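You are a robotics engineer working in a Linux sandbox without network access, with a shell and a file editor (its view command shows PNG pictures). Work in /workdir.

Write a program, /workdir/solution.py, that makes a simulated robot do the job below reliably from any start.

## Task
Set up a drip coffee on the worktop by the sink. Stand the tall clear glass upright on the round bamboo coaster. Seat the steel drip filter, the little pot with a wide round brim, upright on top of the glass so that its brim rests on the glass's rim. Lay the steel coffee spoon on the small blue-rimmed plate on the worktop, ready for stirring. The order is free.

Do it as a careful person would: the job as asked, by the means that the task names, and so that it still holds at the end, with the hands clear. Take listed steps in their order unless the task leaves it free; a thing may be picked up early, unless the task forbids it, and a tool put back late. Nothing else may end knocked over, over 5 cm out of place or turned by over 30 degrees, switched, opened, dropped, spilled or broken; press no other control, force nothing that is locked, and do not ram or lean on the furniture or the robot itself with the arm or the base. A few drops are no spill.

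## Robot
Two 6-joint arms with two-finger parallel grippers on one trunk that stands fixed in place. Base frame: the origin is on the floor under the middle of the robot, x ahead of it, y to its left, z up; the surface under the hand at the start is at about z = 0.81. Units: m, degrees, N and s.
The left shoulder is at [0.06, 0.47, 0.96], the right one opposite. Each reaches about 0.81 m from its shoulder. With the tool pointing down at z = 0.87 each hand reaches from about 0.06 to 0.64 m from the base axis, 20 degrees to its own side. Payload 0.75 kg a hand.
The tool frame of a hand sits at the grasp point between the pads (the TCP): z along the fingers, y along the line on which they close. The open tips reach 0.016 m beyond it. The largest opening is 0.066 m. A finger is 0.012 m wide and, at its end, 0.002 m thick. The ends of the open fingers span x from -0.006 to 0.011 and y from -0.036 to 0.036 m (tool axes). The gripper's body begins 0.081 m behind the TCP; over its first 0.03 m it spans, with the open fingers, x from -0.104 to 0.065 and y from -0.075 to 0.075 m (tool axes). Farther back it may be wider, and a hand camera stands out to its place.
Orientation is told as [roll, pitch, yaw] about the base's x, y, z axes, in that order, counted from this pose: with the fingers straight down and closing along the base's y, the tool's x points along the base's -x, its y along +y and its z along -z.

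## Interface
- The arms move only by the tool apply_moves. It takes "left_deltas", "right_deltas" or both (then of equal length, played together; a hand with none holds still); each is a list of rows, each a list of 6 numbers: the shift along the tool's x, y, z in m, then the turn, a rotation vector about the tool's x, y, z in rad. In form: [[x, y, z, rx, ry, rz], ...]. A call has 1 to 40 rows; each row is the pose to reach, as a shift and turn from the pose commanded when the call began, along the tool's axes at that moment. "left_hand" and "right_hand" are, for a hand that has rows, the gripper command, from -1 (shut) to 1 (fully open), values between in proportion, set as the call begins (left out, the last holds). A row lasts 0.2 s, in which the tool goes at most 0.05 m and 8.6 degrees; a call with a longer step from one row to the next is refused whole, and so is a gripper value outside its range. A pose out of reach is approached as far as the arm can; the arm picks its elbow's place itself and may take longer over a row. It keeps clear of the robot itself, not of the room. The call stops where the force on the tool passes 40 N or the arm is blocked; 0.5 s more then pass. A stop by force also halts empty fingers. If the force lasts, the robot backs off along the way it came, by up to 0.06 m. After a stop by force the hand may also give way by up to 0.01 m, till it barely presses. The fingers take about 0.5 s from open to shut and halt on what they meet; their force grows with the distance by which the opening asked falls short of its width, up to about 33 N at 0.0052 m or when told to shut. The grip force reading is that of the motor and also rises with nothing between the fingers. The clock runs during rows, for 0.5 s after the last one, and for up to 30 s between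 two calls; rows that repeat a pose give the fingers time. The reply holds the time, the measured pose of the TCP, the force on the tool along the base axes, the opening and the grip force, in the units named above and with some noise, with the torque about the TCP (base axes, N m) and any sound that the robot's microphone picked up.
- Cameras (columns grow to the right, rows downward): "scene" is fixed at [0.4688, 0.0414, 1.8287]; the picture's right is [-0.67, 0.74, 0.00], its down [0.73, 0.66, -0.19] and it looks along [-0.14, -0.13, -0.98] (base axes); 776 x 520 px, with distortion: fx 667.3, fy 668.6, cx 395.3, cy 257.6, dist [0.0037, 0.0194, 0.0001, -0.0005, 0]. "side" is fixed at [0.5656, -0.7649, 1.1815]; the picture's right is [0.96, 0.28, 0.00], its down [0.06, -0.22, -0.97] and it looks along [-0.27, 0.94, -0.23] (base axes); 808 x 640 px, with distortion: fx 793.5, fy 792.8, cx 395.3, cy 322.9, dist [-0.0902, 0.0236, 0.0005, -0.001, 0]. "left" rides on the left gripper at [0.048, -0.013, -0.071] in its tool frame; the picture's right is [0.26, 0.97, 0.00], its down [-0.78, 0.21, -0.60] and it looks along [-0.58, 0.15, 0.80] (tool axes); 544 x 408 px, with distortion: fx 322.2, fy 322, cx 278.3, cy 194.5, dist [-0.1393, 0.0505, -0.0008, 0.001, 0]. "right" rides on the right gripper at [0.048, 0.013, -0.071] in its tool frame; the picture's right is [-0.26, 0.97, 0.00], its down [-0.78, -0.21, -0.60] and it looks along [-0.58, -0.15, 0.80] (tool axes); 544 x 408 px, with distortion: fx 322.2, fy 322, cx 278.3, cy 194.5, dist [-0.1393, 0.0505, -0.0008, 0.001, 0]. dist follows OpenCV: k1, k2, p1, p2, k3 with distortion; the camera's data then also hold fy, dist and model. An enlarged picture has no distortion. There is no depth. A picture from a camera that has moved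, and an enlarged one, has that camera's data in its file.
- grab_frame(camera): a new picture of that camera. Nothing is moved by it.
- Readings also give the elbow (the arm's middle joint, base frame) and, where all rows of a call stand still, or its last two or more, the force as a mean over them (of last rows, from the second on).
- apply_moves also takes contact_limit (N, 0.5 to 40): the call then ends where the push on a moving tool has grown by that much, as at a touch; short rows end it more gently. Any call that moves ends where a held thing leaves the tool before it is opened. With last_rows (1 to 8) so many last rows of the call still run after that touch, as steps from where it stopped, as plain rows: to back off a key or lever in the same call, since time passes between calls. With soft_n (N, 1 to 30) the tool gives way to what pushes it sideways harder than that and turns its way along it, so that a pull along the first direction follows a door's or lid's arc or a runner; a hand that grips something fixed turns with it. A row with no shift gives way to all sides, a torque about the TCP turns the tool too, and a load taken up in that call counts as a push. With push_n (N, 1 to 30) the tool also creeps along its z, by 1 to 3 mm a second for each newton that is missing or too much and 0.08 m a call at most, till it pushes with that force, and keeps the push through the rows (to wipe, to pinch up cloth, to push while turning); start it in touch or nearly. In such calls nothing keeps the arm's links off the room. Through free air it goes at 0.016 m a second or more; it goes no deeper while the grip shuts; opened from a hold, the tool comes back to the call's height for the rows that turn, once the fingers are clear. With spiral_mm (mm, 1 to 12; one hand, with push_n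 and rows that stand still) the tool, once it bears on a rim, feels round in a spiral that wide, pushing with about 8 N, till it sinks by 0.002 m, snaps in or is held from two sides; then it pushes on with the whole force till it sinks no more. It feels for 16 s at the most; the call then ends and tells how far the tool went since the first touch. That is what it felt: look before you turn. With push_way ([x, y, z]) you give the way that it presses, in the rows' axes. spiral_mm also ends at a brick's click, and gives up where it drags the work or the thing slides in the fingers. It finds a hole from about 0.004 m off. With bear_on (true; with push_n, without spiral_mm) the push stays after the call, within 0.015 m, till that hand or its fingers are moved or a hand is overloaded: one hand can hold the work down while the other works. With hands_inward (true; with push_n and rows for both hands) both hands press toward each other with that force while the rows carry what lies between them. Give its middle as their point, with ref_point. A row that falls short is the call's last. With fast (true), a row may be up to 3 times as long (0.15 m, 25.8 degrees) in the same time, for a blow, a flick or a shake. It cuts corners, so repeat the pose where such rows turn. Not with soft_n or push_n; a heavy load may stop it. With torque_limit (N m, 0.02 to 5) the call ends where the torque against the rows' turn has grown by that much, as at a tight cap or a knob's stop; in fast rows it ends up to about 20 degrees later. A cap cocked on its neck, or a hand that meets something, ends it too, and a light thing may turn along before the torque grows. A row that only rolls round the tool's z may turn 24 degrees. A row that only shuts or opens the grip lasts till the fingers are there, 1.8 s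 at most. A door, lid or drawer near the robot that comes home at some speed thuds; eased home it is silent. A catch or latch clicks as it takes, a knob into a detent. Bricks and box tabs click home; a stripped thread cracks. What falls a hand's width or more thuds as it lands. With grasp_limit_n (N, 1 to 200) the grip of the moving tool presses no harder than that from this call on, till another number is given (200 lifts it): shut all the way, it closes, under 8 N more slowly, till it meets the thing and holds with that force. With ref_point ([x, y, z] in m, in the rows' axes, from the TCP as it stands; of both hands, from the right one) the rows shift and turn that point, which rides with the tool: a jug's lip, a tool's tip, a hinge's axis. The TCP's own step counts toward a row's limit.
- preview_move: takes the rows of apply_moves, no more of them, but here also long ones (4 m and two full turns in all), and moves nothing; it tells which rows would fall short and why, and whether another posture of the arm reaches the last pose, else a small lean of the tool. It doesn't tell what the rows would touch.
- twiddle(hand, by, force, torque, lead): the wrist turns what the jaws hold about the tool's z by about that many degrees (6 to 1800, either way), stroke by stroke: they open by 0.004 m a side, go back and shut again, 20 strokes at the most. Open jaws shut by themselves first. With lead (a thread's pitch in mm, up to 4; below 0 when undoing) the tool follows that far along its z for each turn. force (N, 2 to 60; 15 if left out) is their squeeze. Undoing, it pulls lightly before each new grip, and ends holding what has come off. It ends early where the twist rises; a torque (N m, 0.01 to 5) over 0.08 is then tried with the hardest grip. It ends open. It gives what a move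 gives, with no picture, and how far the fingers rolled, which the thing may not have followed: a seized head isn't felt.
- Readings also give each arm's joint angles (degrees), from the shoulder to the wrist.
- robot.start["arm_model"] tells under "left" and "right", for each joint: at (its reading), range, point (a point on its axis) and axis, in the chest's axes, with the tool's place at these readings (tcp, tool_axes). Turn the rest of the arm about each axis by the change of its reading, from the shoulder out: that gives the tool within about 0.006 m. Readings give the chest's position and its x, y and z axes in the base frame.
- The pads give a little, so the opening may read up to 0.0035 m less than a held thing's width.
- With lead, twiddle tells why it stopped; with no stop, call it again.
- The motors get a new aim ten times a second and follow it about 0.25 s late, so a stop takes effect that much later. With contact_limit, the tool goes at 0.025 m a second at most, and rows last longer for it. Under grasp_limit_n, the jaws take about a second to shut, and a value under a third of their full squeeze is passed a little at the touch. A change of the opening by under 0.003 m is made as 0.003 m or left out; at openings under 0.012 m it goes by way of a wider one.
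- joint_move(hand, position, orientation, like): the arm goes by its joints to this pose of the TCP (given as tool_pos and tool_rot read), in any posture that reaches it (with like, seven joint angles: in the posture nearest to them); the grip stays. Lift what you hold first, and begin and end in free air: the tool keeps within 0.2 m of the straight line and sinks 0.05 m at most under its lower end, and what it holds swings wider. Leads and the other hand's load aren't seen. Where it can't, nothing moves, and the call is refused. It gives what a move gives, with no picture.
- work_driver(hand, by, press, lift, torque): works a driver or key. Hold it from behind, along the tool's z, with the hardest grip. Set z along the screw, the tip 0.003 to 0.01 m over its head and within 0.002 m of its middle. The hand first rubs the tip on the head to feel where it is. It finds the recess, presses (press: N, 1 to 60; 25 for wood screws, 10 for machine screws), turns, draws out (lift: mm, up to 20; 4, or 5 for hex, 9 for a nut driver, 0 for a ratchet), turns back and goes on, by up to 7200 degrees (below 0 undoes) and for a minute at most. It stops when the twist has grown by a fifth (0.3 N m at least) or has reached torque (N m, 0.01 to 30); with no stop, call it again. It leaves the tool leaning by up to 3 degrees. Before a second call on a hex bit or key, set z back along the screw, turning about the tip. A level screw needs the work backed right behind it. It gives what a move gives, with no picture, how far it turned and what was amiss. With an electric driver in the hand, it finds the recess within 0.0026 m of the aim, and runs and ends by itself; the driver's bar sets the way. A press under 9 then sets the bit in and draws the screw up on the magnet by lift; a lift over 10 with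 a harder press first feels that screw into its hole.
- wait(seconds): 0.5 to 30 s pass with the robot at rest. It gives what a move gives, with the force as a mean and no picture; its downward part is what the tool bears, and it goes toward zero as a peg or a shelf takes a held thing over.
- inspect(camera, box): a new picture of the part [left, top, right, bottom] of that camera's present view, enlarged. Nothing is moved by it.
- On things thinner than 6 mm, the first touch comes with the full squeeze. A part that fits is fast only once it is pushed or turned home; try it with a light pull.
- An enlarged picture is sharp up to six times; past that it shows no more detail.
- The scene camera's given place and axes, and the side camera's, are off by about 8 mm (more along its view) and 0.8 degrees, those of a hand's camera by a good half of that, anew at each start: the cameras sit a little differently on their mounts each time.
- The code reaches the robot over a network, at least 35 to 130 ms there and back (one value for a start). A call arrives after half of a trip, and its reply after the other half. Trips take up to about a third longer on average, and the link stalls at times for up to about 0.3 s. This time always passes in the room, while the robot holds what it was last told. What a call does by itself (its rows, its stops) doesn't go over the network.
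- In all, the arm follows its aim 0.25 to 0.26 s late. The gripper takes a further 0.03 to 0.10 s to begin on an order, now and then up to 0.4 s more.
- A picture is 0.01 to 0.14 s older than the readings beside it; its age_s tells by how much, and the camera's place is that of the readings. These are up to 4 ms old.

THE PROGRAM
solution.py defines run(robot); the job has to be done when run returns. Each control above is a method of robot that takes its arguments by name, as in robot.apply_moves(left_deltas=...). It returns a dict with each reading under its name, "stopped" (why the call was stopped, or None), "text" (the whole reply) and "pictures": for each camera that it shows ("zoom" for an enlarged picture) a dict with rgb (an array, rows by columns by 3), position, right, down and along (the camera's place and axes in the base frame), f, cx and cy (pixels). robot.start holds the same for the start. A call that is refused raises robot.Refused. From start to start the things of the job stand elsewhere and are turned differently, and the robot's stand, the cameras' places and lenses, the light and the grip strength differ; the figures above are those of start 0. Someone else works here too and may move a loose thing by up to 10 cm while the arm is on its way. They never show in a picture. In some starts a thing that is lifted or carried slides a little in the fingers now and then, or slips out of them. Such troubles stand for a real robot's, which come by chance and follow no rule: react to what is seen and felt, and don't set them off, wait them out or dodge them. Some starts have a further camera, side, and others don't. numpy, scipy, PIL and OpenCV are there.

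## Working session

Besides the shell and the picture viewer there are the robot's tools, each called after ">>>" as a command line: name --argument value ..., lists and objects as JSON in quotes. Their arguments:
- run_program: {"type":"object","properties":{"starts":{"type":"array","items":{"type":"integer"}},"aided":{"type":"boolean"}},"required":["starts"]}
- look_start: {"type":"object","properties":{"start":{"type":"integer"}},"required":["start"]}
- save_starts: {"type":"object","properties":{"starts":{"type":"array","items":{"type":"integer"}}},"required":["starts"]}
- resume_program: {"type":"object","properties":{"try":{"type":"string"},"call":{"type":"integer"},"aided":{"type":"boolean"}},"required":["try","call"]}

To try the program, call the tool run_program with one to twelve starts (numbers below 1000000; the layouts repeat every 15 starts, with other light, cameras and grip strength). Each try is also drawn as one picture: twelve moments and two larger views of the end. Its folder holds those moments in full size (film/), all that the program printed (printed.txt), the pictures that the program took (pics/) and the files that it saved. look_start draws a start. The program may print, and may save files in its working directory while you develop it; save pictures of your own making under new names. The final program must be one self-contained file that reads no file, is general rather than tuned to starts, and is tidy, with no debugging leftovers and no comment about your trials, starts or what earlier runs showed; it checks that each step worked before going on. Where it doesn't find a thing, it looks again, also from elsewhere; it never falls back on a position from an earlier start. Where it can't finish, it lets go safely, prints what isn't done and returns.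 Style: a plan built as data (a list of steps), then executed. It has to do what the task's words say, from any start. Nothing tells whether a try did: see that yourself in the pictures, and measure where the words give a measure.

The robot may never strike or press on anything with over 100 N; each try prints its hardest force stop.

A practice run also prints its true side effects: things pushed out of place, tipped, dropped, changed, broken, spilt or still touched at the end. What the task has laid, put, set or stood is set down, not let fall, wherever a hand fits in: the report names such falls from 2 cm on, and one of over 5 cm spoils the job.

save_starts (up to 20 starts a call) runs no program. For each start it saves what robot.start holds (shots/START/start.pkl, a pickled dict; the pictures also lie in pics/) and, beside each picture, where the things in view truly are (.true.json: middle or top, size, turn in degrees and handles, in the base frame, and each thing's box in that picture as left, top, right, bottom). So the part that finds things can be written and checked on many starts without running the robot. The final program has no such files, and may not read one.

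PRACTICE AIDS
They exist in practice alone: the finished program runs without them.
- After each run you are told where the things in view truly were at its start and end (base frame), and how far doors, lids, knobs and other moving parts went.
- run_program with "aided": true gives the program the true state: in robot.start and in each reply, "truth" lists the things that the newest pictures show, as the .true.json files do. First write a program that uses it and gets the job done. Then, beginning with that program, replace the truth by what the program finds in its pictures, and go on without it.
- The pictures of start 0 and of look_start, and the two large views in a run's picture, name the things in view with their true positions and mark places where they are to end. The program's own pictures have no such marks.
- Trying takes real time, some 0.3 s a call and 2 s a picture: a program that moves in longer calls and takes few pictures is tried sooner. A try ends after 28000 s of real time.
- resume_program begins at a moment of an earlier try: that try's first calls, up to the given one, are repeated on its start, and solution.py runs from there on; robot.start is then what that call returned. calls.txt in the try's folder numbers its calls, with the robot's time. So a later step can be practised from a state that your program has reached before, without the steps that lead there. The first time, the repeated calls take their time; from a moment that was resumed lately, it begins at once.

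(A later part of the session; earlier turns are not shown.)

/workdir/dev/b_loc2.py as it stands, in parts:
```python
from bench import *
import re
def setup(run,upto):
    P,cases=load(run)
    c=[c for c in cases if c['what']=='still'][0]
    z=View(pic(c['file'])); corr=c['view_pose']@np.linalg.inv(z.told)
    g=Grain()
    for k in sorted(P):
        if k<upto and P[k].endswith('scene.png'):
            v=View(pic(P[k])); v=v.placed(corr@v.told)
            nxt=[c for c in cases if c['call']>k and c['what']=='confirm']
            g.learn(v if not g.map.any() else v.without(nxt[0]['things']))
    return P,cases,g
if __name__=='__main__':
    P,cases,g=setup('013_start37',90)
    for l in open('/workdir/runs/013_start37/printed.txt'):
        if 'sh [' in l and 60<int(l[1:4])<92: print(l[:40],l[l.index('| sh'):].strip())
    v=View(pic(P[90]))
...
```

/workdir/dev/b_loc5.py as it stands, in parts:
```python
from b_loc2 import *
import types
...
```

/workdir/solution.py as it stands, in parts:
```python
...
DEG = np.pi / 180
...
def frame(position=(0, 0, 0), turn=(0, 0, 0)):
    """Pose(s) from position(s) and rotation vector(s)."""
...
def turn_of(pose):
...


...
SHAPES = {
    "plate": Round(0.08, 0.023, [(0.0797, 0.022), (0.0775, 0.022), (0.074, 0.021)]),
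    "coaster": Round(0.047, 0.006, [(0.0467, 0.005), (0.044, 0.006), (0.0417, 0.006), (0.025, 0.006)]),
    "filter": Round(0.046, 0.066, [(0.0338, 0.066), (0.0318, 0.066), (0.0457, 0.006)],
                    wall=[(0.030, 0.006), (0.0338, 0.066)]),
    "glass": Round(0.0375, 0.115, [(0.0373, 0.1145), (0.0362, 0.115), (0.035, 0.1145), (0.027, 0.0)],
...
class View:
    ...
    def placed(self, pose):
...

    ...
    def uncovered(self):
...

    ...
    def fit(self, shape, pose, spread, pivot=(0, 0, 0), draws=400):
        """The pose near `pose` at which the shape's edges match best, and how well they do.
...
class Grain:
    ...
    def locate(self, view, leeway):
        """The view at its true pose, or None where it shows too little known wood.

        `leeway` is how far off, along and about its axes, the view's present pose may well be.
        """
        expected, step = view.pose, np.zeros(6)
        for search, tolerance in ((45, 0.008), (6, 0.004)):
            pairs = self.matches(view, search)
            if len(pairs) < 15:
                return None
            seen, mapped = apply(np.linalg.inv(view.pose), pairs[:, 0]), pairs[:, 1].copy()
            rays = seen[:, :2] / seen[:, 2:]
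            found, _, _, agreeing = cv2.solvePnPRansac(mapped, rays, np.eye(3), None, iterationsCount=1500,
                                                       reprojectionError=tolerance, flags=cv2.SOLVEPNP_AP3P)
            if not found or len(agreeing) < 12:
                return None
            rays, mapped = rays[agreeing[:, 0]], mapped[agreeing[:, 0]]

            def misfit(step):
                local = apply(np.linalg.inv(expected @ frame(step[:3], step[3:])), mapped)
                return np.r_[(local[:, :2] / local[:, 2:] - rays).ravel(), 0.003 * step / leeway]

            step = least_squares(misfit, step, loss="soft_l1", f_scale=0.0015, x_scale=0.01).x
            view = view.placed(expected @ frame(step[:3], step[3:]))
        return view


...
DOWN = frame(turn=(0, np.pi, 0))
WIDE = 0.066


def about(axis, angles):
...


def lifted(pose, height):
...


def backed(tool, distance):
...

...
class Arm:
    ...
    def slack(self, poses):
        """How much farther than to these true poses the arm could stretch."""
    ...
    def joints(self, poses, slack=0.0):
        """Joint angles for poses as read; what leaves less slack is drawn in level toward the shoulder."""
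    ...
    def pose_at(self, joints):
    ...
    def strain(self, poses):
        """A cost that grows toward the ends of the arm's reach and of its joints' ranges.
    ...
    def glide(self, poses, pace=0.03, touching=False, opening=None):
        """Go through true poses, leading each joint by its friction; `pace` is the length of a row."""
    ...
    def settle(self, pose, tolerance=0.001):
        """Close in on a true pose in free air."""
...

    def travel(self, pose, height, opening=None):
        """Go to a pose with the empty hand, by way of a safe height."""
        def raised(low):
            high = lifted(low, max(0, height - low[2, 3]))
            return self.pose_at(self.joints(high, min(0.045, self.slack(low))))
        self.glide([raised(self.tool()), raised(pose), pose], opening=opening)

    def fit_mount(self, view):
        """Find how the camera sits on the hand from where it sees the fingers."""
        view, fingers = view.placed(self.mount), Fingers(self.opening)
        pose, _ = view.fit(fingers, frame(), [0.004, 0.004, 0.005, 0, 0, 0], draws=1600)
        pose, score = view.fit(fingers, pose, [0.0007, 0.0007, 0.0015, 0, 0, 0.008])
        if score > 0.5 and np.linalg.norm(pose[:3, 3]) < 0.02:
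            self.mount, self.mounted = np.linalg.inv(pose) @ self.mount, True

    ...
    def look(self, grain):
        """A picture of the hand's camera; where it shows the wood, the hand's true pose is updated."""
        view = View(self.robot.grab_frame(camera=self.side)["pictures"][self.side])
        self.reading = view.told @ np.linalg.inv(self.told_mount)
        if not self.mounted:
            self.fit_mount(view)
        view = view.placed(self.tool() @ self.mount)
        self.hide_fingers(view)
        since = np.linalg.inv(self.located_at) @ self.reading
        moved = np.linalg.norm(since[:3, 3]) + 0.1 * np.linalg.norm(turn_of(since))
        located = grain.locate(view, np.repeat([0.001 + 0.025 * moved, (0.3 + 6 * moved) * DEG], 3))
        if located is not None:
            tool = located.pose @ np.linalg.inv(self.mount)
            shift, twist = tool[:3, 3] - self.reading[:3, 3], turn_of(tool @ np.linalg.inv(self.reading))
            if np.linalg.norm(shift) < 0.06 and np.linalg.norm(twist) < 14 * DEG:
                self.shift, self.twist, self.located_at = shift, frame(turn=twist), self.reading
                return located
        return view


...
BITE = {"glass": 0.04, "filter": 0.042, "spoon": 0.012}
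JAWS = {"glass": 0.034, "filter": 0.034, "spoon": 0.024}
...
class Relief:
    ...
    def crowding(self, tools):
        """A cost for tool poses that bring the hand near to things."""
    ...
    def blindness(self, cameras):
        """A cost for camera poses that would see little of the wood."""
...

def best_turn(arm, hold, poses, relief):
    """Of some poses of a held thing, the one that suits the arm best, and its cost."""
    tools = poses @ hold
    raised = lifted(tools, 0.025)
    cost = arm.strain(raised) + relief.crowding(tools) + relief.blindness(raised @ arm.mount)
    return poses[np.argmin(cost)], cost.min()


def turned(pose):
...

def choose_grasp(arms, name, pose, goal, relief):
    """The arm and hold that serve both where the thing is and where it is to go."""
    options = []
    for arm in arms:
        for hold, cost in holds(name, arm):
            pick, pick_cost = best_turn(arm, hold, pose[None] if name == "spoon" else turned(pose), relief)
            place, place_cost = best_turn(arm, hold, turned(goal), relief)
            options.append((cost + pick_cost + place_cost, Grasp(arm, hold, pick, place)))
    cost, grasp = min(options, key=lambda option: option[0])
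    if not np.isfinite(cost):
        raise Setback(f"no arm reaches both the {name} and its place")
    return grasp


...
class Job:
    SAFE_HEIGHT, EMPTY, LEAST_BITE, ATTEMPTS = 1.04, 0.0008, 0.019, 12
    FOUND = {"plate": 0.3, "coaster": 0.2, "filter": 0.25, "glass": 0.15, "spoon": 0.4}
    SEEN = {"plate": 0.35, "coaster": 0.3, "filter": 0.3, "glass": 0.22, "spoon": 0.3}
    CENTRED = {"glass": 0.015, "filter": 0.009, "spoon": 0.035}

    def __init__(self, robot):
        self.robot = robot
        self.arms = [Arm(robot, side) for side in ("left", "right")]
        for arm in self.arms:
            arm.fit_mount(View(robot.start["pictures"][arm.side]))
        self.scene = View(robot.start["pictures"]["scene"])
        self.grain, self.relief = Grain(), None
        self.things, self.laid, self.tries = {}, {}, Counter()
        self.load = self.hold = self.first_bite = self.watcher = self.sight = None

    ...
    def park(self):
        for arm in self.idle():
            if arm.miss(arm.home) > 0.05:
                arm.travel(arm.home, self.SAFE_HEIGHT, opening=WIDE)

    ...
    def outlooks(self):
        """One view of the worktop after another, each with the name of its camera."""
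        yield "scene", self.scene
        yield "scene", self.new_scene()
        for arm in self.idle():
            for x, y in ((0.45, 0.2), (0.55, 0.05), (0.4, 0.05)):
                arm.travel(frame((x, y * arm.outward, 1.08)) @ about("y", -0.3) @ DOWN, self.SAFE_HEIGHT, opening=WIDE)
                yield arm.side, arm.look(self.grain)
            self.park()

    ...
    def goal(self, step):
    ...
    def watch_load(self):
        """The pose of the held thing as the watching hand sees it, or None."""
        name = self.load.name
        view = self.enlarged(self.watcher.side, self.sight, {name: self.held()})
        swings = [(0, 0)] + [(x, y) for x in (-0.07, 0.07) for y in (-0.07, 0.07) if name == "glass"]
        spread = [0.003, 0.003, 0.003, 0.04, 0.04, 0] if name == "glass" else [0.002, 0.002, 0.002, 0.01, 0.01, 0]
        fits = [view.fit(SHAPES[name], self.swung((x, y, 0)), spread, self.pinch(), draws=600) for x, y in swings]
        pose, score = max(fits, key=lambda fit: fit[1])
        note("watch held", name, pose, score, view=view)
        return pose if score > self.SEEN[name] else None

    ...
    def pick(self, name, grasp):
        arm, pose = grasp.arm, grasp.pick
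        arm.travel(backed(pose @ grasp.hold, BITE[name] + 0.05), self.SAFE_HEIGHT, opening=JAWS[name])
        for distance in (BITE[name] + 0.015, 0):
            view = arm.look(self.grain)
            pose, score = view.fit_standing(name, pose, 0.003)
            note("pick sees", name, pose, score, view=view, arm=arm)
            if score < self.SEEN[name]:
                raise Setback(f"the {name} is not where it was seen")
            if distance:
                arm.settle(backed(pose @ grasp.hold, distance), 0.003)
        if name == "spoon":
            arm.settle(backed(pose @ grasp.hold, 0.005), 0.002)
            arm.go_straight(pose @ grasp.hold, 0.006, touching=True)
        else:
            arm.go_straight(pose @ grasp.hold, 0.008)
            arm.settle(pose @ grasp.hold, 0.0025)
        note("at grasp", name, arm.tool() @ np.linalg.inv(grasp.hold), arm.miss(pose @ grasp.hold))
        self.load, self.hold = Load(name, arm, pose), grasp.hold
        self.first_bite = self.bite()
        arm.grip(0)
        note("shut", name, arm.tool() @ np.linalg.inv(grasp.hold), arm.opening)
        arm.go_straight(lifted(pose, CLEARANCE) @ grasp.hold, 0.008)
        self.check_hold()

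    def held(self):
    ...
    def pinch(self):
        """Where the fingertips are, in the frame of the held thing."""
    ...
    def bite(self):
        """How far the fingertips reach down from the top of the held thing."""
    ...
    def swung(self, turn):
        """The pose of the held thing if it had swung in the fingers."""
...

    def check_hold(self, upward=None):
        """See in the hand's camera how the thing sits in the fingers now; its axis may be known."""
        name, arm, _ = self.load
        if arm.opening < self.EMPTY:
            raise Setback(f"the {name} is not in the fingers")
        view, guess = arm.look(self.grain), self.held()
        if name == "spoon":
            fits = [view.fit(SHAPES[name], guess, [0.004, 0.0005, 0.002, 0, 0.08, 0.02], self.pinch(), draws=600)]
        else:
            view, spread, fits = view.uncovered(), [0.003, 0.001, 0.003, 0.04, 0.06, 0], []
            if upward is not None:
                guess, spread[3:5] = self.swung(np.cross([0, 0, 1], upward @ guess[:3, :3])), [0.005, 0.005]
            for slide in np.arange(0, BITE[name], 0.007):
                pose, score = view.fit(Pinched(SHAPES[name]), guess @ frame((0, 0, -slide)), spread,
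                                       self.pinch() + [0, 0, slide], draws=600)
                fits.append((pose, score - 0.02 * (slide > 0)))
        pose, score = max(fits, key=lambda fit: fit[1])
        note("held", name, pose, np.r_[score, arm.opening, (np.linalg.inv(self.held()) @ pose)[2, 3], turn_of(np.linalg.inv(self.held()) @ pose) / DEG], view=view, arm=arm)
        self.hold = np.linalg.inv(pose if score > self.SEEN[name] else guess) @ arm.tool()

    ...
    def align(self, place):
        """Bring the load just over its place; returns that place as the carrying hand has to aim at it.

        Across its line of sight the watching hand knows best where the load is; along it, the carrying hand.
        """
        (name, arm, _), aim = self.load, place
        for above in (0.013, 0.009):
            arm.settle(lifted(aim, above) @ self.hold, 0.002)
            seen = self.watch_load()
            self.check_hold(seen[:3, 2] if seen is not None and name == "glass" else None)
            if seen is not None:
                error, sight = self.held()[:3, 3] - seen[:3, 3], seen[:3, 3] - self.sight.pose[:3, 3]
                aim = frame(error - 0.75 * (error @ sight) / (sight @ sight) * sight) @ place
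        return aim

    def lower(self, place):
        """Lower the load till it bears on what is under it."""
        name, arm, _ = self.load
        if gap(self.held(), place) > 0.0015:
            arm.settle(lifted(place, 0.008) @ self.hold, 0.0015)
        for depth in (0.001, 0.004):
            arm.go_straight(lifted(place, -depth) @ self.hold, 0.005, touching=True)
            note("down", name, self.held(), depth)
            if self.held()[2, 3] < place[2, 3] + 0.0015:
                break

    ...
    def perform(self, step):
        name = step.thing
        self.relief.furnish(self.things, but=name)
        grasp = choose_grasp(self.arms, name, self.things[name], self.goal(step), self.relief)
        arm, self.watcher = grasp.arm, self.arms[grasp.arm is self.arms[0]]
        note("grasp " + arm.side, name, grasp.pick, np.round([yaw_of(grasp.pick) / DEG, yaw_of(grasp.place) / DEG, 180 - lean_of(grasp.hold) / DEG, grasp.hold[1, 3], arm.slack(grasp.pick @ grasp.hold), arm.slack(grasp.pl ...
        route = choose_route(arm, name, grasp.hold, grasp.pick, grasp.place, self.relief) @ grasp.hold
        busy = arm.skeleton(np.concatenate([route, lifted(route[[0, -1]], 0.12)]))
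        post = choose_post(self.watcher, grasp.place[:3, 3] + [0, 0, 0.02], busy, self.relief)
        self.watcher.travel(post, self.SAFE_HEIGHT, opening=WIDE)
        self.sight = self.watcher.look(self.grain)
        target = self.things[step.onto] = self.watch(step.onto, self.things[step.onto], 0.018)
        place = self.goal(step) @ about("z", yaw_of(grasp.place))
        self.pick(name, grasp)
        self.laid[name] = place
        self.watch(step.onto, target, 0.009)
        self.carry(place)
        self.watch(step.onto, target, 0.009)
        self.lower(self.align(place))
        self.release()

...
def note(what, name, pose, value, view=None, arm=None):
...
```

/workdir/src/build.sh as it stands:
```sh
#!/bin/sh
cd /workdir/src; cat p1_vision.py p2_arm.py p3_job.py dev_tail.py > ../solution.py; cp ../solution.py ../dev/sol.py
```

```bash
cd /workdir; for f in p1_vision p2_arm p3_job; do cp src/$f.py src/${f}_013.py.txt; done
cat > /tmp/ed.py <<'E'
def sub(path, old, new):
    s=open(path).read(); assert s.count(old)==1,(s.count(old),old); open(path,'w').write(s.replace(old,new))
p1,p2,p3=('/workdir/src/'+n+'.py' for n in('p1_vision','p2_arm','p3_job'))
E
cat > /tmp/e1.py <<'E'
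exec(open('/tmp/ed.py').read())
sub(p1,'''                return np.r_[(local[:, :2] / local[:, 2:] - rays).ravel(), 0.003 * step / leeway]

            step = least_squares(misfit, step, loss="soft_l1", f_scale=0.0015, x_scale=0.01).x
            view = view.placed(expected @ frame(step[:3], step[3:]))
        return view''','''                misses = (local[:, :2] / local[:, 2:] - rays).ravel()
                return np.r_[misses / (1 + (misses / 0.002) ** 2) ** 0.25, 0.005 * step / leeway]

            step = least_squares(misfit, step, x_scale=0.01).x
            view = view.placed(expected @ frame(step[:3], step[3:]))
        return view if np.linalg.norm(step / leeway) < 4 else None''')
sub(p1,'''or None where it shows too little known wood.''','''or None where the wood that it shows gives no likely one.''')

sub(p2,'''WIDE = 0.066
''','''WIDE = 0.066
SAFE_HEIGHT = 1.04
''')
sub(p2,'''    def travel(self, pose, height, opening=None):
        """Go to a pose with the empty hand, by way of a safe height."""
        def raised(low):
            high = lifted(low, max(0, height - low[2, 3]))
            return self.pose_at(self.joints(high, min(0.045, self.slack(low))))
        self.glide([raised(self.tool()), raised(pose), pose], opening=opening)
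''','''    def overhead(self, pose):
        """The pose at a safe height over another, as near as the arm reaches."""
        high = lifted(pose, max(0, SAFE_HEIGHT - pose[2, 3]))
        return self.pose_at(self.joints(high, min(0.045, self.slack(pose))))

    def travel(self, pose, opening=WIDE):
        """Go to a pose with the empty hand, by way of a safe height."""
        self.glide([self.overhead(self.tool()), self.overhead(pose), pose], opening=opening)
''')
sub(p2,'''        pose, _ = view.fit(fingers, frame(), [0.004, 0.004, 0.005, 0, 0, 0], draws=1600)
        pose, score = view.fit(fingers, pose, [0.0007, 0.0007, 0.0015, 0, 0, 0.008])
        if score > 0.5 and np.linalg.norm(pose[:3, 3]) < 0.02:
''','''        rough = [view.fit(fingers, frame(depth * self.mount[:3, 2]), [0.004, 0.004, 0.003, 0, 0, 0], draws=1200)[0]
                 for depth in np.linspace(-0.014, 0.014, 5)]
        pose, score = max((view.fit(fingers, pose, [0.0007, 0.0007, 0.0015, 0, 0, 0.008]) for pose in rough),
                          key=lambda fit: fit[1])
        if score > 0.5:
''')
sub(p2,'''        if located is not None:
            tool = located.pose @ np.linalg.inv(self.mount)
            shift, twist = tool[:3, 3] - self.reading[:3, 3], turn_of(tool @ np.linalg.inv(self.reading))
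            if np.linalg.norm(shift) < 0.06 and np.linalg.norm(twist) < 14 * DEG:
                self.shift, self.twist, self.located_at = shift, frame(turn=twist), self.reading
                return located
        return view
''','''        if located is None:
            return view
        tool = located.pose @ np.linalg.inv(self.mount)
        self.shift, self.located_at = tool[:3, 3] - self.reading[:3, 3], self.reading
        self.twist = frame(turn=turn_of(tool @ np.linalg.inv(self.reading)))
        return located
''')
sub(p2,'''        moved = np.linalg.norm(since[:3, 3]) + 0.1 * np.linalg.norm(turn_of(since))
''','''        moved = min(np.linalg.norm(since[:3, 3]) + 0.1 * np.linalg.norm(turn_of(since)), 0.7)
''')

sub(p3,'''    SAFE_HEIGHT, EMPTY, LEAST_BITE, ATTEMPTS = 1.04, 0.0008, 0.019, 12
''','''    EMPTY, LEAST_BITE, ATTEMPTS = 0.0008, 0.019, 12
''')
sub(p3,'''arm.travel(arm.home, self.SAFE_HEIGHT, opening=WIDE)''','''arm.travel(arm.home)''')
sub(p3,'''@ about("y", -0.3) @ DOWN, self.SAFE_HEIGHT, opening=WIDE)''','''@ about("y", -0.3) @ DOWN)''')
sub(p3,'''self.watcher.travel(post, self.SAFE_HEIGHT, opening=WIDE)''','''self.watcher.travel(post)''')
sub(p3,'''        arm.travel(backed(pose @ grasp.hold, BITE[name] + 0.05), self.SAFE_HEIGHT, opening=JAWS[name])
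''','''        ready = backed(pose @ grasp.hold, BITE[name] + 0.05)
        arm.travel(arm.overhead(ready), JAWS[name])
        arm.look(self.grain)
        note("overhead", name, pose, 0, arm=arm)
        arm.glide([ready])
''')
sub(p3,'''arm.settle(backed(pose @ grasp.hold, 0.005), 0.002)''','''arm.settle(backed(pose @ grasp.hold, 0.008), 0.002)''')
sub(p3,'''def best_turn(arm, hold, poses, relief):
    """Of some poses of a held thing, the one that suits the arm best, and its cost."""
    tools = poses @ hold
    raised = lifted(tools, 0.025)
    cost = arm.strain(raised) + relief.crowding(tools) + relief.blindness(raised @ arm.mount)
''','''def best_turn(arm, hold, poses, relief, tried=()):
    """Of some poses of a held thing, the one that suits the arm best, and its cost; tried tool poses cost more."""
    tools = poses @ hold
    raised = lifted(tools, 0.025)
    cost = arm.strain(raised) + relief.crowding(tools) + relief.blindness(raised @ arm.mount)
    for tool in tried:
        cost += 1.5 * (np.linalg.norm((tools - tool) * [1, 1, 1, 10], axis=(1, 2)) < 0.5)
''')
sub(p3,'''def choose_grasp(arms, name, pose, goal, relief):''','''def choose_grasp(arms, name, pose, goal, relief, tried):''')
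sub(p3,'''else turned(pose), relief)''','''else turned(pose), relief, tried)''')
sub(p3,'''self.goal(step), self.relief)
        arm, self.watcher''','''self.goal(step), self.relief, self.tried)
        self.tried.append(grasp.pick @ grasp.hold)
        arm, self.watcher''')
sub(p3,'''        self.things, self.laid, self.tries = {}, {}, Counter()
''','''        self.things, self.laid, self.tries, self.tried = {}, {}, Counter(), []
''')
sub(p3,'''        swings = [(0, 0)] + [(x, y) for x in (-0.07, 0.07) for y in (-0.07, 0.07) if name == "glass"]
''','''        guesses = [lifted(self.held(), height) for height in ((0,) if name == "spoon" else (0, -0.01, 0.01, 0.02, 0.03))]
        guesses += [self.swung((x, y, 0)) for x, y in itertools.product((-0.07, 0.07), repeat=2) if name == "glass"]
''')
sub(p3,'''view.fit(SHAPES[name], self.swung((x, y, 0)), spread, self.pinch(), draws=600) for x, y in swings]''','''view.fit(SHAPES[name], guess, spread, self.pinch(), draws=600) for guess in guesses]''')
sub(p3,'''    def check_hold(self, upward=None):
        """See in the hand's camera how the thing sits in the fingers now; its axis may be known."""
''','''    def check_hold(self, seen=None):
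        """See in the hand's camera how the thing sits in the fingers now.

        The watching hand may have `seen` it, which settles how far it has slid, and how the glass leans.
        """
''')
sub(p3,'''            if upward is not None:
                guess, spread[3:5] = self.swung(np.cross([0, 0, 1], upward @ guess[:3, :3])), [0.005, 0.005]
            for slide in np.arange(0, BITE[name], 0.007):
''','''            if seen is not None and name == "glass":
                guess, spread[3:5] = self.swung(np.cross([0, 0, 1], seen[:3, 2] @ guess[:3, :3])), [0.005, 0.005]
            for slide in np.arange(0, self.bite(), 0.007) if seen is None else (0, guess[2, 3] - seen[2, 3]):
''')
sub(p3,'''fits.append((pose, score - 0.02 * (slide > 0)))''','''fits.append((pose, score - 0.02 * (slide != 0)))''')
sub(p3,'''            self.check_hold(seen[:3, 2] if seen is not None and name == "glass" else None)
''','''            self.check_hold(seen)
''')
sub(p3,'''        """Lower the load till it bears on what is under it."""
        name, arm, _ = self.load
''','''        """Lower the load onto its place; one that seems to have slid goes on down till it is felt to bear."""
        name, arm, _ = self.load
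        slid = self.first_bite - self.bite()
        doubt = slid if slid > 0.008 else 0
''')
sub(p3,'''        for depth in (0.001, 0.004):
''','''        for depth in np.arange(0.001, 0.005 + doubt, 0.003):
''')
sub(p3,'''            if self.held()[2, 3] < place[2, 3] + 0.0015:
''','''            sunk = place[2, 3] - self.held()[2, 3]
            if sunk > doubt - 0.0015 or depth - sunk > 0.0045:
''')
E
python3 /tmp/e1.py && sh src/build.sh && grep -n "SAFE_HEIGHT" solution.py && cd dev && python3 b_loc5.py
```

```text
467:SAFE_HEIGHT = 1.04
635:        high = lifted(pose, max(0, SAFE_HEIGHT - pose[2, 3]))
65 0.15 [ 0.4  0.  -1. ] [0.3 2.1 2.3] 71
65 0.15 [ 0.9  2.1 -0.7] [0.2 2.1 2.2] 71
65 0.6 [-0.8 -6.4 -5.3] [-0.   2.2  2.4] 57
67 0.15 None
67 0.15 None
67 0.6 None
86 0.15 [-0.6  0.8 -0.2] [0.2 1.9 2.3] 91
86 0.15 [ 0.5  1.9 -0.2] [0.2 2.3 2.3] 90
86 0.6 [0.3 2.6 0.6] [0.3 2.1 2.3] 90
88 0.15 None
88 0.15 None
88 0.6 None
142 0.15 [ 0.5  1.2 -0.7] [0.3 2.3 2.3] 151
142 0.15 [ 0.5  1.5 -0.4] [0.3 2.3 2.3] 152
142 0.6 [ 0.4  0.8 -0.9] [0.3 2.2 2.3] 151
```

```bash
cd /workdir; cat > /tmp/e2.py <<'E'
exec(open('/tmp/ed.py').read())
sub(p1,'''        return view if np.linalg.norm(step / leeway) < 4 else None''','''        return view if len(agreeing) > 200 or np.linalg.norm(step / leeway) < 4 else None''')
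sub(p3,'''            view, spread, fits = view.uncovered(), [0.003, 0.001, 0.003, 0.04, 0.06, 0], []
''','''            view, spread, fits = view.uncovered(), [0.003, 0.001, 0.003, 0.04, 0.06, 0], []
            slides = [0, *(self.bite() - np.arange(0.005, self.first_bite + 0.003, 0.007))] if seen is None else [0]
''')
sub(p3,'''            for slide in np.arange(0, self.bite(), 0.007) if seen is None else (0, guess[2, 3] - seen[2, 3]):
''','''            if seen is not None and abs(seen[2, 3] - guess[2, 3]) > 0.007:
                guess = lifted(guess, seen[2, 3] - guess[2, 3])
            for slide in slides:
''')
E
python3 /tmp/e2.py && sh src/build.sh && sed -n '/def check_hold/,/def check_bite/p' solution.py; cat dev/summ.py
```

```text
    def check_hold(self, seen=None):
        """See in the hand's camera how the thing sits in the fingers now.

        The watching hand may have `seen` it, which settles how far it has slid, and how the glass leans.
        """
        name, arm, _ = self.load
        if arm.opening < self.EMPTY:
            raise Setback(f"the {name} is not in the fingers")
        view, guess = arm.look(self.grain), self.held()
        if name == "spoon":
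            fits = [view.fit(SHAPES[name], guess, [0.004, 0.0005, 0.002, 0, 0.08, 0.02], self.pinch(), draws=600)]
        else:
            view, spread, fits = view.uncovered(), [0.003, 0.001, 0.003, 0.04, 0.06, 0], []
            slides = [0, *(self.bite() - np.arange(0.005, self.first_bite + 0.003, 0.007))] if seen is None else [0]
            if seen is not None and name == "glass":
                guess, spread[3:5] = self.swung(np.cross([0, 0, 1], seen[:3, 2] @ guess[:3, :3])), [0.005, 0.005]
            if seen is not None and abs(seen[2, 3] - guess[2, 3]) > 0.007:
                guess = lifted(guess, seen[2, 3] - guess[2, 3])
            for slide in slides:
                pose, score = view.fit(Pinched(SHAPES[name]), guess @ frame((0, 0, -slide)), spread,
                                       self.pinch() + [0, 0, slide], draws=600)
                fits.append((pose, score - 0.02 * (slide != 0)))
        pose, score = max(fits, key=lambda fit: fit[1])
        note("held", name, pose, np.r_[score, arm.opening, (np.linalg.inv(self.held()) @ pose)[2, 3], turn_of(np.linalg.inv(self.held()) @ pose) / DEG], view=view, arm=arm)
        self.hold = np.linalg.inv(pose if score > self.SEEN[name] else guess) @ arm.tool()

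    def check_bite(self):
import sys,glob,re,pickle,numpy as np,os
np.set_printoptions(suppress=True,linewidth=220,precision=1)
ALL={}
for d in sorted(glob.glob(f'/workdir/runs/{sys.argv[1]}_start*'),key=lambda d:int(d.split('start')[1])):
    L=open(d+'/printed.txt').read().split('\n'); print('==',os.path.basename(d), 'calls',open(d+'/calls.txt').read().split('\n')[-2][:12], '|', ' '.join(l.split(':')[1] for l in L if ' on the ' in l and 'done' in l))
    for i,l in enumerate(L):
        if re.search('Setback|MOVED|!!|not to be|Error|Traceback',l):
            if 'Setback' in l and 'arm stopped' not in l: print('    ',re.sub(' +',' ',L[i-1].split('| sh')[0]))
            print('    ',l[:230])
    if not os.path.exists(d+'/cases.pkl'): continue
    C=pickle.load(open(d+'/cases.pkl','rb')); sc={}
    for c in C: sc.setdefault((c['what'],c['name']),[]).append(float(np.ravel(c['value'])[0]))
    if '-s' in sys.argv: print('     min scores',' '.join(f"{w.split()[0][:4]}-{n[:2]} {min(v):.2f}" for (w,n),v in sc.items()))
    sl=[f"{c['name'][:2]}@{c['call']}:{c['value'][2]*1000:.0f}" for c in C if c['what']=='held' and abs(c['value'][2])>0.004]
    if sl: print('     slides',sl)
    T=[l for l in L if l.startswith('PLACED still')]
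    if T: print('     '+' | '.join(l[13:] for l in T))
    for k,v in sc.items(): ALL.setdefault(k,[]).append((round(min(v),2),int(d.split('start')[1])))
print(' | '.join(f"{w[:4]}-{n[:2]} "+' '.join(f'{a}({b})' for a,b in sorted(v)[:2]) for (w,n),v in ALL.items()))
```

>>> run_program --starts '[45,46,47,48,49,50,51,52,53,54,55,56]' --aided true

```text
start 45: the program ran to its end; ended at 207 s after 121 calls; force stops 0; side effects: none; picture: runs/014_start45/film.png
truly, at the start (base frame, m): tall glass middle [0.57, -0.179, 0.868], turned 31.0 degrees; bamboo coaster middle [0.308, -0.092, 0.813], turned 112.0 degrees; drip coffee filter middle [0.293, 0.041, 0.843], turned -162.0 degrees; coffee spoon middle [0.419, 0.2, 0.815], turned 148.0 degrees; small plate middle [0.505, -0.006, 0.821], turned -4.0 degrees; muddy lime middle [0.391, -0.24, 0.829], turned -90.0 degrees; muddy lime middle [0.341, -0.3, 0.828], turned -90.0 degrees
truly, at the end (base frame, m): tall glass middle [0.308, -0.093, 0.874], turned 20.0 degrees; bamboo coaster middle [0.308, -0.092, 0.813], turned 112.0 degrees; drip coffee filter middle [0.307, -0.096, 0.96], turned -155.0 degrees; coffee spoon middle [0.503, -0.008, 0.834], turned 140.0 degrees; small plate middle [0.505, -0.006, 0.821], turned -5.0 degrees; dish brush middle [0.4, 0.5, 0.83], turned -90.0 degrees; muddy lime middle [0.341, -0.3, 0.828], turned -90.0 degrees; muddy lime middle [0.391, -0.24, 0.829], turned -90.0 degrees; wiping cloth middle [0.49, 0.801, 0.816], its own corners [[0.371, 0.836, 0.813], [0.372, 0.832, 0.82], [0.589, 0.868, 0.819], [0.588, 0.873, 0.813]], 53% lying open; tomato ketchup bottle flip lid middle [0.73, 0.535, 1.01], turned to -0.0 degrees (shut 0.0, open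 150.0); flask cup middle [0.73, 0.64, 1.042], turned -90.0 degrees
truly, parts that move: tomato ketchup bottle flip lid turns from 0 (shut) to 150 (open) degrees: -0 at the start, -0 to -0 on the way, -0 at the end; soap pump slides from 0 (shut) to 14 (open) mm: -0 at the start, -0 to -0 on the way, -0 at the end; top window-side drawer slides from 0 (shut) to 360 (open) mm: -0 at the start, -0 to -0 on the way, -0 at the end
 -1.9   3. ] tw [ 1.2  0.4 -0.4]
[114 189.8s] down        filter  [299.4 -98.7 961.1] lean [ 0.  -0.1] v=0.001 | -true [-7.6 -2.7  0.1] tilt 0
PLACED down fi [-1 -3 87] t0
[120 205.9s] still       filter  [300.5 -99.  960. ] lean [ 0.6 -0.1] v=0.767 | -true [-6.5 -3.  -0. ] tilt 0
PLACED still fi [-1 -3 86] t0
[121 205.9s] still       spoon   [495.3  -9.5 835. ] lean [-0. -0.] v=0.4841 | -true [-7.7 -1.5  1. ] tilt 9
glass on the coaster: done
spoon on the plate: done
filter on the glass: done
...........................................................................................................................................................................................................................................................................................................................................................................................................................................................................................................................................................................................................................................................................................................................................................................................................................................................................................................................................................................................................................................................................................................................................................................................................................................................................................................................................................................................................................................................................................................................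.....................................................................................................................................................................................................................................................................................................................................................................................................................................................................................................................................................

start 46: the program ran to its end; ended at 201 s after 121 calls; force stops 0; side effects: none; picture: runs/014_start46/film.png
truly, at the start (base frame, m): tall glass middle [0.59, -0.158, 0.868], turned -54.0 degrees; bamboo coaster middle [0.31, -0.094, 0.813], turned -38.0 degrees; drip coffee filter middle [0.337, 0.073, 0.843], turned -130.0 degrees; coffee spoon middle [0.478, 0.217, 0.815], turned -2.0 degrees; small plate middle [0.531, 0.08, 0.821], turned 48.0 degrees; muddy lime middle [0.42, -0.151, 0.829], turned -90.0 degrees; sink tap spout middle [0.692, -0.862, 1.154], turned to 0.0 degrees (shut 0.0, open 60.0); muddy lime middle [0.37, -0.211, 0.828], turned -90.0 degrees; bag of lemons middle [0.744, -0.598, 1.236], turned -90.0 degrees
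truly, at the end (base frame, m): tall glass middle [0.309, -0.095, 0.874], turned -36.0 degrees; bamboo coaster middle [0.31, -0.094, 0.813], turned -38.0 degrees; drip coffee filter middle [0.31, -0.096, 0.96], turned -156.0 degrees; coffee spoon middle [0.513, 0.088, 0.83], turned -39.0 degrees; small plate middle [0.531, 0.08, 0.821], turned 48.0 degrees; dish brush middle [0.4, 0.5, 0.83], turned -90.0 degrees; muddy lime middle [0.37, -0.211, 0.828], turned -90.0 degrees
truly, parts that move: sink tap spout turns from 0 (shut) to 60 (open) degrees: 0 at the start, 0 to 0 on the way, 0 at the end; soap pump slides from 0 (shut) to 14 (open) mm: -0 at the start, -0 to -0 on the way, -0 at the end; top window-side drawer slides from 0 (shut) to 360 (open) mm: -0 at the start, -0 to -0 on the way, -0 at the end; tomato ketchup bottle flip lid turns from 0 (shut) to 150 (open) degrees: -0 at the start, -0 to -0 on the way, -0 at the end
  1.7] tw [ 4.3  0.4 -2. ]
[114 184.8s] down        filter  [ 311.5 -103.6  959.3] lean [-0.3 -0.2] v=0.001 | -true [ 1.5 -6.6 -0.7] tilt 0
PLACED down fi [ 1 -2 86] t0
[120 199.5s] still       filter  [ 310.8 -102.   960. ] lean [0.2 0.4] v=0.7754 | -true [ 0.8 -6.  -0. ] tilt 0
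PLACED still fi [ 1 -1 86] t0
[121 199.5s] still       spoon   [516.8  78.  835. ] lean [0. 0.] v=0.6169 | -true [  3.8 -10.    5. ] tilt 6
glass on the coaster: done
spoon on the plate: done
filter on the glass: done
................................................................................................................................................................................................................................................................................................................................................................................................................................................................................................................................................................................................................................................................................................................................................................................................................................................................................................................................................................................................................................................................................................................................................................................................................................................................................................................................................................................................................................................................................................................................................................................................................................................................................................................................................................................................................................................................................................................................................................................................................................................................................

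start 47: the program ran to its end; ended at 210 s after 128 calls; force stops 0; side effects: none; picture: runs/014_start47/film.png
truly, at the start (base frame, m): tall glass middle [0.547, -0.059, 0.868], turned -56.0 degrees; bamboo coaster middle [0.299, -0.039, 0.813], turned 138.0 degrees; drip coffee filter middle [0.313, 0.182, 0.843], turned 84.0 degrees; coffee spoon middle [0.388, 0.315, 0.815], turned 6.0 degrees; small plate middle [0.516, 0.128, 0.821], turned 61.0 degrees; dish brush middle [0.4, 0.5, 0.83], turned -90.0 degrees; opened fish sauce bottle cap middle [0.72, 0.31, 1.004], turned -90.0 degrees; sink tap spout middle [0.692, -0.862, 1.154], turned to 0.0 degrees (shut 0.0, open 60.0); bag of lemons middle [0.744, -0.598, 1.236], turned -90.0 degrees; muddy lime middle [0.42, -0.096, 0.829], turned -90.0 degrees; opened fish sauce bottle middle [0.72, 0.31, 0.91], turned -90.0 degrees; soap pump middle [0.756, -0.51, 0.965], slid to -0.0 (shut 0.0, open 0.014); mung bean jar lid middle [0.71, 0.43, 0.915], turned -90.0 degrees; small plate middle [0.46, -0.68, 0.639], turned -90.0 degrees; rice bowl middle [0.44, -0.522, 0.656], turned -90.0 degrees
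truly, at the end (base frame, m): tall glass middle [0.299, -0.041, 0.874], turned -69.0 degrees; bamboo coaster middle [0.299, -0.039, 0.813], turned 138.0 degrees; drip coffee filter middle [0.302, -0.038, 0.96], turned 43.0 degrees; coffee spoon middle [0.499, 0.133, 0.83], turned -41.0 degrees; small plate middle [0.516, 0.128, 0.821], turned 61.0 degrees; dish brush middle [0.4, 0.5, 0.83], turned -90.0 degrees; muddy lime middle [0.37, -0.156, 0.828], turned -90.0 degrees
truly, parts that move: sink tap spout turns from 0 (shut) to 60 (open) degrees: 0 at the start, 0 to 0 on the way, 0 at the end; soap pump slides from 0 (shut) to 14 (open) mm: -0 at the start, -0 to -0 on the way, -0 at the end; tomato ketchup bottle flip lid turns from 0 (shut) to 150 (open) degrees: -0 at the start, -0 to -0 on the way, -0 at the end; top window-side drawer slides from 0 (shut) to 360 (open) mm: -0 at the start, -0 to -0 on the way, -0 at the end
.3 -28.6   0.2] tilt 0
PLACED down fi [ 2  5 88] t0
[121 192.2s] down        filter  [303.8 -66.7 962.7] lean [-0.   0.3] v=0.004 | -true [  1.8 -28.7   0.7] tilt 0
[127 208.6s] still       filter  [304.5 -63.9 960. ] lean [-0.   0.7] v=0.6242 | -true [  2.5 -25.9  -0. ] tilt 0
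PLACED still fi [ 3  3 86] t0
[128 208.6s] still       spoon   [502.2 103.1 835. ] lean [-0. -0.] v=0.5818 | -true [  3.2 -29.9   5. ] tilt 6
glass on the coaster: done
spoon on the plate: done
filter on the glass: done
................................................................................................................................................................................................................................................................................................................................................................................................................................................................................................................................................................................................................................................................................................................................................................................................................................................................................................................................................................................................................................................................................................................................................................................................................................................................................................................................................................................................................................................................................................................................................................................................................................................................................................................................................................................................................................................................................................................................................................................................................................................................................

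start 48: the program ran to its end; ended at 257 s after 145 calls; force stops 0; side effects: none; picture: runs/014_start48/film.png
truly, at the start (base frame, m): tall glass middle [0.474, -0.216, 0.868], turned 23.0 degrees; bamboo coaster middle [0.319, -0.107, 0.813], turned -92.0 degrees; drip coffee filter middle [0.341, 0.113, 0.843], turned -83.0 degrees; coffee spoon middle [0.469, 0.217, 0.815], turned -77.0 degrees; small plate middle [0.569, 0.01, 0.821], turned -3.0 degrees; muddy lime middle [0.391, -0.24, 0.829], turned -90.0 degrees; muddy lime middle [0.341, -0.3, 0.828], turned -90.0 degrees
truly, at the end (base frame, m): tall glass middle [0.319, -0.108, 0.874], turned 25.0 degrees; bamboo coaster middle [0.319, -0.107, 0.813], turned -92.0 degrees; drip coffee filter middle [0.321, -0.11, 0.96], turned -98.0 degrees; coffee spoon middle [0.571, 0.009, 0.834], turned -39.0 degrees; small plate middle [0.569, 0.01, 0.821], turned -3.0 degrees; dish brush middle [0.4, 0.5, 0.83], turned -90.0 degrees; muddy lime middle [0.341, -0.3, 0.828], turned -90.0 degrees; muddy lime middle [0.391, -0.24, 0.829], turned -90.0 degrees; wiping cloth middle [0.49, 0.801, 0.816], its own corners [[0.371, 0.836, 0.813], [0.372, 0.832, 0.82], [0.589, 0.868, 0.819], [0.588, 0.873, 0.813]], 53% lying open; flask cup middle [0.73, 0.64, 1.042], turned -90.0 degrees; tomato ketchup bottle flip lid middle [0.73, 0.535, 1.01], turned to -0.0 degrees (shut 0.0, open 150.0)
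truly, parts that move: tomato ketchup bottle flip lid turns from 0 (shut) to 150 (open) degrees: -0 at the start, -0 to -0 on the way, -0 at the end; soap pump slides from 0 (shut) to 14 (open) mm: -0 at the start, -0 to -0 on the way, -0 at the end; top window-side drawer slides from 0 (shut) to 360 (open) mm: -0 at the start, -0 to -0 on the way, -0 at the end
[-0.7  0.  -1.2]
[138 239.4s] down        filter  [ 331.  -127.3  960.3] lean [-0.1  0. ] v=0.001 | -true [ 10.  -17.3   0.3] tilt 0
PLACED down fi [ 2 -2 86] t0
[144 255.6s] still       filter  [ 330.8 -126.8  960. ] lean [-0.2  0.6] v=0.6984 | -true [  9.8 -16.8  -0. ] tilt 0
PLACED still fi [ 2 -2 86] t0
[145 255.6s] still       spoon   [579.7  -4.5 835. ] lean [-0. -0.] v=0.6266 | -true [  8.7 -13.5   1. ] tilt 5
glass on the coaster: done
spoon on the plate: done
filter on the glass: done
...............................................................................................................................................................................................................................................................................................................................................................................................................................................................................................................................................................................................................................................................................................................................................................................................................................................................................................................................................................................................................................................................................................................................................................................................................................................................................................................................................................................................................................................................................................................................................................................................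.................................................................................................................................................................................................................................................................................................................................................................................................................................................................................

start 49: the program ran to its end; ended at 233 s after 136 calls; force stops 0; side effects: none; picture: runs/014_start49/film.png
truly, at the start (base frame, m): tall glass middle [0.541, -0.125, 0.868], turned 8.0 degrees; bamboo coaster middle [0.3, -0.086, 0.813], turned -140.0 degrees; drip coffee filter middle [0.353, 0.058, 0.843], turned -160.0 degrees; coffee spoon middle [0.339, 0.228, 0.815], turned -58.0 degrees; small plate middle [0.533, 0.056, 0.821], turned -147.0 degrees; muddy lime middle [0.42, -0.132, 0.829], turned -90.0 degrees; sink tap spout middle [0.692, -0.862, 1.154], turned to 0.0 degrees (shut 0.0, open 60.0); muddy lime middle [0.37, -0.192, 0.828], turned -90.0 degrees; bag of lemons middle [0.744, -0.598, 1.236], turned -90.0 degrees; small plate middle [0.46, -0.68, 0.639], turned -90.0 degrees
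truly, at the end (base frame, m): tall glass middle [0.301, -0.087, 0.874], turned 5.0 degrees; bamboo coaster middle [0.3, -0.086, 0.813], turned -140.0 degrees; drip coffee filter middle [0.301, -0.089, 0.96], turned -151.0 degrees; coffee spoon middle [0.532, 0.052, 0.834], turned -39.0 degrees; small plate middle [0.533, 0.056, 0.821], turned -147.0 degrees; dish brush middle [0.4, 0.5, 0.83], turned -90.0 degrees; muddy lime middle [0.37, -0.192, 0.828], turned -90.0 degrees; wiping cloth middle [0.49, 0.801, 0.816], its own corners [[0.371, 0.836, 0.813], [0.372, 0.832, 0.82], [0.589, 0.868, 0.819], [0.588, 0.872, 0.813]], 53% lying open
truly, parts that move: sink tap spout turns from 0 (shut) to 60 (open) degrees: 0 at the start, 0 to 0 on the way, 0 at the end; tomato ketchup bottle flip lid turns from 0 (shut) to 150 (open) degrees: -0 at the start, -0 to -0 on the way, -0 at the end; soap pump slides from 0 (shut) to 14 (open) mm: -0 at the start, -0 to -0 on the way, -0 at the end; top window-side drawer slides from 0 (shut) to 360 (open) mm: -0 at the start, -0 to -0 on the way, -0 at the end
tw [-2.2  2.1 -0.5]
[129 216.2s] down        filter  [ 297.9 -108.6  959.8] lean [-0.  -0.1] v=0.001 | -true [ -3.1 -19.6  -0.2] tilt 0
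PLACED down fi [ 0 -2 86] t0
[135 232.0s] still       filter  [ 299.  -107.4  960. ] lean [0.2 1. ] v=0.6964 | -true [ -2.  -18.4  -0. ] tilt 0
PLACED still fi [ 0 -2 86] t0
[136 232.0s] still       spoon   [531.6  30.1 835. ] lean [0. 0.] v=0.5324 | -true [ -0.4 -21.9   1. ] tilt 11
glass on the coaster: done
spoon on the plate: done
filter on the glass: done
................................................................................................................................................................................................................................................................................................................................................................................................................................................................................................................................................................................................................................................................................................................................................................................................................................................................................................................................................................................................................................................................................................................................................................................................................................................................................................................................................................................................................................................................................................................................................................................................................................................................................................................................................................................................................................................................................................................................................................................................................................................................................

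start 50: the program ran to its end; ended at 198 s after 120 calls; force stops 0; side effects: none; picture: runs/014_start50/film.png
truly, at the start (base frame, m): tall glass middle [0.56, -0.09, 0.868], turned 39.0 degrees; bamboo coaster middle [0.356, -0.105, 0.813], turned -171.0 degrees; drip coffee filter middle [0.398, 0.07, 0.843], turned -104.0 degrees; coffee spoon middle [0.473, 0.252, 0.815], turned 37.0 degrees; small plate middle [0.604, 0.055, 0.821], turned 1.0 degrees; dish brush middle [0.45, 0.5, 0.83], turned -90.0 degrees; muddy lime middle [0.47, -0.159, 0.829], turned -90.0 degrees; sink tap spout middle [0.742, -0.862, 1.154], turned to 0.0 degrees (shut 0.0, open 60.0)
truly, at the end (base frame, m): tall glass middle [0.356, -0.106, 0.874], turned 39.0 degrees; bamboo coaster middle [0.356, -0.105, 0.813], turned -171.0 degrees; drip coffee filter middle [0.356, -0.109, 0.96], turned -128.0 degrees; coffee spoon middle [0.599, 0.053, 0.834], turned -39.0 degrees; small plate middle [0.604, 0.055, 0.821], turned 1.0 degrees; dish brush middle [0.45, 0.5, 0.83], turned -90.0 degrees; muddy lime middle [0.42, -0.219, 0.828], turned -90.0 degrees
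truly, parts that move: sink tap spout turns from 0 (shut) to 60 (open) degrees: 0 at the start, 0 to 0 on the way, 0 at the end; top window-side drawer slides from 0 (shut) to 360 (open) mm: -0 at the start, -0 to -0 on the way, -0 at the end
 0. ] tw [ 0.  -1.9  0.7]
[113 182.0s] down        filter  [ 355.3 -118.7  959. ] lean [-0.2 -0.3] v=0.001 | -true [ 0.3 -9.7 -2. ] tilt 1
PLACED down fi [-1 -3 87] t1
[119 197.3s] still       filter  [ 355.5 -118.4  960. ] lean [-0.  0.] v=0.7524 | -true [-0.5 -9.4 -0. ] tilt 0
PLACED still fi [ 0 -3 86] t0
[120 197.3s] still       spoon   [601.5  41.8 835. ] lean [-0. -0.] v=0.562 | -true [  2.5 -11.2   1. ] tilt 3
glass on the coaster: done
spoon on the plate: done
filter on the glass: done
.........................................................................................................................................................................................................................................................................................................................................................................................................................................................................................................................................................................................................................................................................................................................................................................................................................................................................................................................................................................................................................................................................................................................................................................................................................................................................................................................................................................................................................................................................................................................................................................................................................................................................................................................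.......................................................................................................................................................................................................................................................................................................................................................

start 51: the program ran to its end; ended at 210 s after 120 calls; force stops 0; side effects: none; picture: runs/014_start51/film.png
truly, at the start (base frame, m): tall glass middle [0.569, -0.167, 0.868], turned 154.0 degrees; bamboo coaster middle [0.347, -0.027, 0.813], turned -86.0 degrees; drip coffee filter middle [0.302, 0.098, 0.843], turned 70.0 degrees; coffee spoon middle [0.308, 0.249, 0.815], turned -106.0 degrees; small plate middle [0.522, 0.231, 0.821], turned -1.0 degrees; sink tap spout middle [0.692, -0.862, 1.154], turned to 0.0 degrees (shut 0.0, open 60.0); bag of lemons middle [0.744, -0.598, 1.236], turned -90.0 degrees; muddy lime middle [0.42, -0.147, 0.829], turned -90.0 degrees; muddy lime middle [0.37, -0.207, 0.828], turned -90.0 degrees
truly, at the end (base frame, m): tall glass middle [0.347, -0.027, 0.874], turned 157.0 degrees; bamboo coaster middle [0.347, -0.027, 0.813], turned -86.0 degrees; drip coffee filter middle [0.345, -0.026, 0.96], turned 62.0 degrees; coffee spoon middle [0.522, 0.23, 0.835], turned -100.0 degrees; small plate middle [0.522, 0.231, 0.821], turned -1.0 degrees; dish brush middle [0.4, 0.5, 0.83], turned -90.0 degrees; muddy lime middle [0.37, -0.207, 0.828], turned -90.0 degrees; tomato ketchup bottle flip lid middle [0.73, 0.535, 1.01], turned to -0.0 degrees (shut 0.0, open 150.0)
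truly, parts that move: sink tap spout turns from 0 (shut) to 60 (open) degrees: 0 at the start, 0 to 0 on the way, 0 at the end; tomato ketchup bottle flip lid turns from 0 (shut) to 150 (open) degrees: -0 at the start, -0 to -0 on the way, -0 at the end; soap pump slides from 0 (shut) to 14 (open) mm: -0 at the start, -0 to -0 on the way, -0 at the end; top window-side drawer slides from 0 (shut) to 360 (open) mm: -0 at the start, -0 to -0 on the way, -0 at the end
[-3.1 -2.4 -1.1] tw [0.3 2.1 0.9]
[113 191.7s] down        filter  [338.3 -33.5 960.5] lean [-0.2  0.4] v=0.001 | -true [-6.7 -7.5  0.5] tilt 0
PLACED down fi [-2  1 86] t0
[119 209.0s] still       filter  [337.6 -33.9 960. ] lean [-0.5  0.3] v=0.6424 | -true [-7.4 -7.9 -0. ] tilt 0
PLACED still fi [-2  1 86] t0
[120 209.0s] still       spoon   [516.6 222.  835. ] lean [0. 0.] v=0.5321 | -true [-5.4 -8.   0. ] tilt 6
glass on the coaster: done
spoon on the plate: done
filter on the glass: done
.....................................................................................................................................................................................................................................................................................................................................................................................................................................................................................................................................................................................................................................................................................................................................................................................................................................................................................................................................................................................................................................................................................................................................................................................................................................................................................................................................................................................................................................................................................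...........................................................................................................................................................................................................................................................................................................................................................................................................................................................................................................................................................................................

start 52: the program ran to its end; ended at 228 s after 128 calls; force stops 0; side effects: none; picture: runs/014_start52/film.png
truly, at the start (base frame, m): tall glass middle [0.586, -0.175, 0.868], turned -122.0 degrees; bamboo coaster middle [0.3, -0.198, 0.813], turned 73.0 degrees; drip coffee filter middle [0.346, -0.016, 0.843], turned 126.0 degrees; coffee spoon middle [0.324, 0.18, 0.815], turned 72.0 degrees; small plate middle [0.561, 0.001, 0.821], turned -76.0 degrees; muddy lime middle [0.37, -0.29, 0.828], turned -90.0 degrees; muddy lime middle [0.42, -0.23, 0.829], turned -90.0 degrees; dish brush middle [0.4, 0.4, 0.83], turned -90.0 degrees
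truly, at the end (base frame, m): tall glass middle [0.301, -0.201, 0.874], turned -126.0 degrees; bamboo coaster middle [0.3, -0.198, 0.813], turned 73.0 degrees; drip coffee filter middle [0.303, -0.202, 0.96], turned 94.0 degrees; coffee spoon middle [0.551, 0.014, 0.83], turned -47.0 degrees; small plate middle [0.561, 0.001, 0.821], turned -75.0 degrees; dish brush middle [0.4, 0.4, 0.83], turned -90.0 degrees; muddy lime middle [0.37, -0.29, 0.828], turned -90.0 degrees; wiping cloth middle [0.49, 0.701, 0.816], its own corners [[0.371, 0.736, 0.813], [0.372, 0.732, 0.82], [0.589, 0.768, 0.819], [0.588, 0.772, 0.813]], 53% lying open; muddy lime middle [0.42, -0.23, 0.829], turned -90.0 degrees
truly, parts that move: top window-side drawer slides from 0 (shut) to 360 (open) mm: -0 at the start, -0 to -0 on the way, -0 at the end
[2.1 5.3 0.4] tw [1.2 0.6 1.7]
[121 210.5s] down        filter  [ 307.3 -197.8  959.4] lean [ 0.  -0.1] v=0.001 | -true [ 5.3  4.2 -0.6] tilt 0
PLACED down fi [ 1 -1 86] t0
[127 226.3s] still       filter  [ 307.1 -198.8  960. ] lean [-0.2 -0.1] v=0.6915 | -true [ 4.1  3.2 -0. ] tilt 0
PLACED still fi [ 2 -1 86] t0
[128 226.3s] still       spoon   [555.3  18.3 835. ] lean [0. 0.] v=0.7234 | -true [4.3 4.3 5. ] tilt 6
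glass on the coaster: done
spoon on the plate: done
filter on the glass: done
................................................................................................................................................................................................................................................................................................................................................................................................................................................................................................................................................................................................................................................................................................................................................................................................................................................................................................................................................................................................................................................................................................................................................................................................................................................................................................................................................................................................................................................................................................................................................................................................................................................................................................................................................................................................................................................................................................................................................................................................................................................................................

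start 53: the program ran to its end; ended at 201 s after 118 calls; force stops 0; side effects: none; picture: runs/014_start53/film.png
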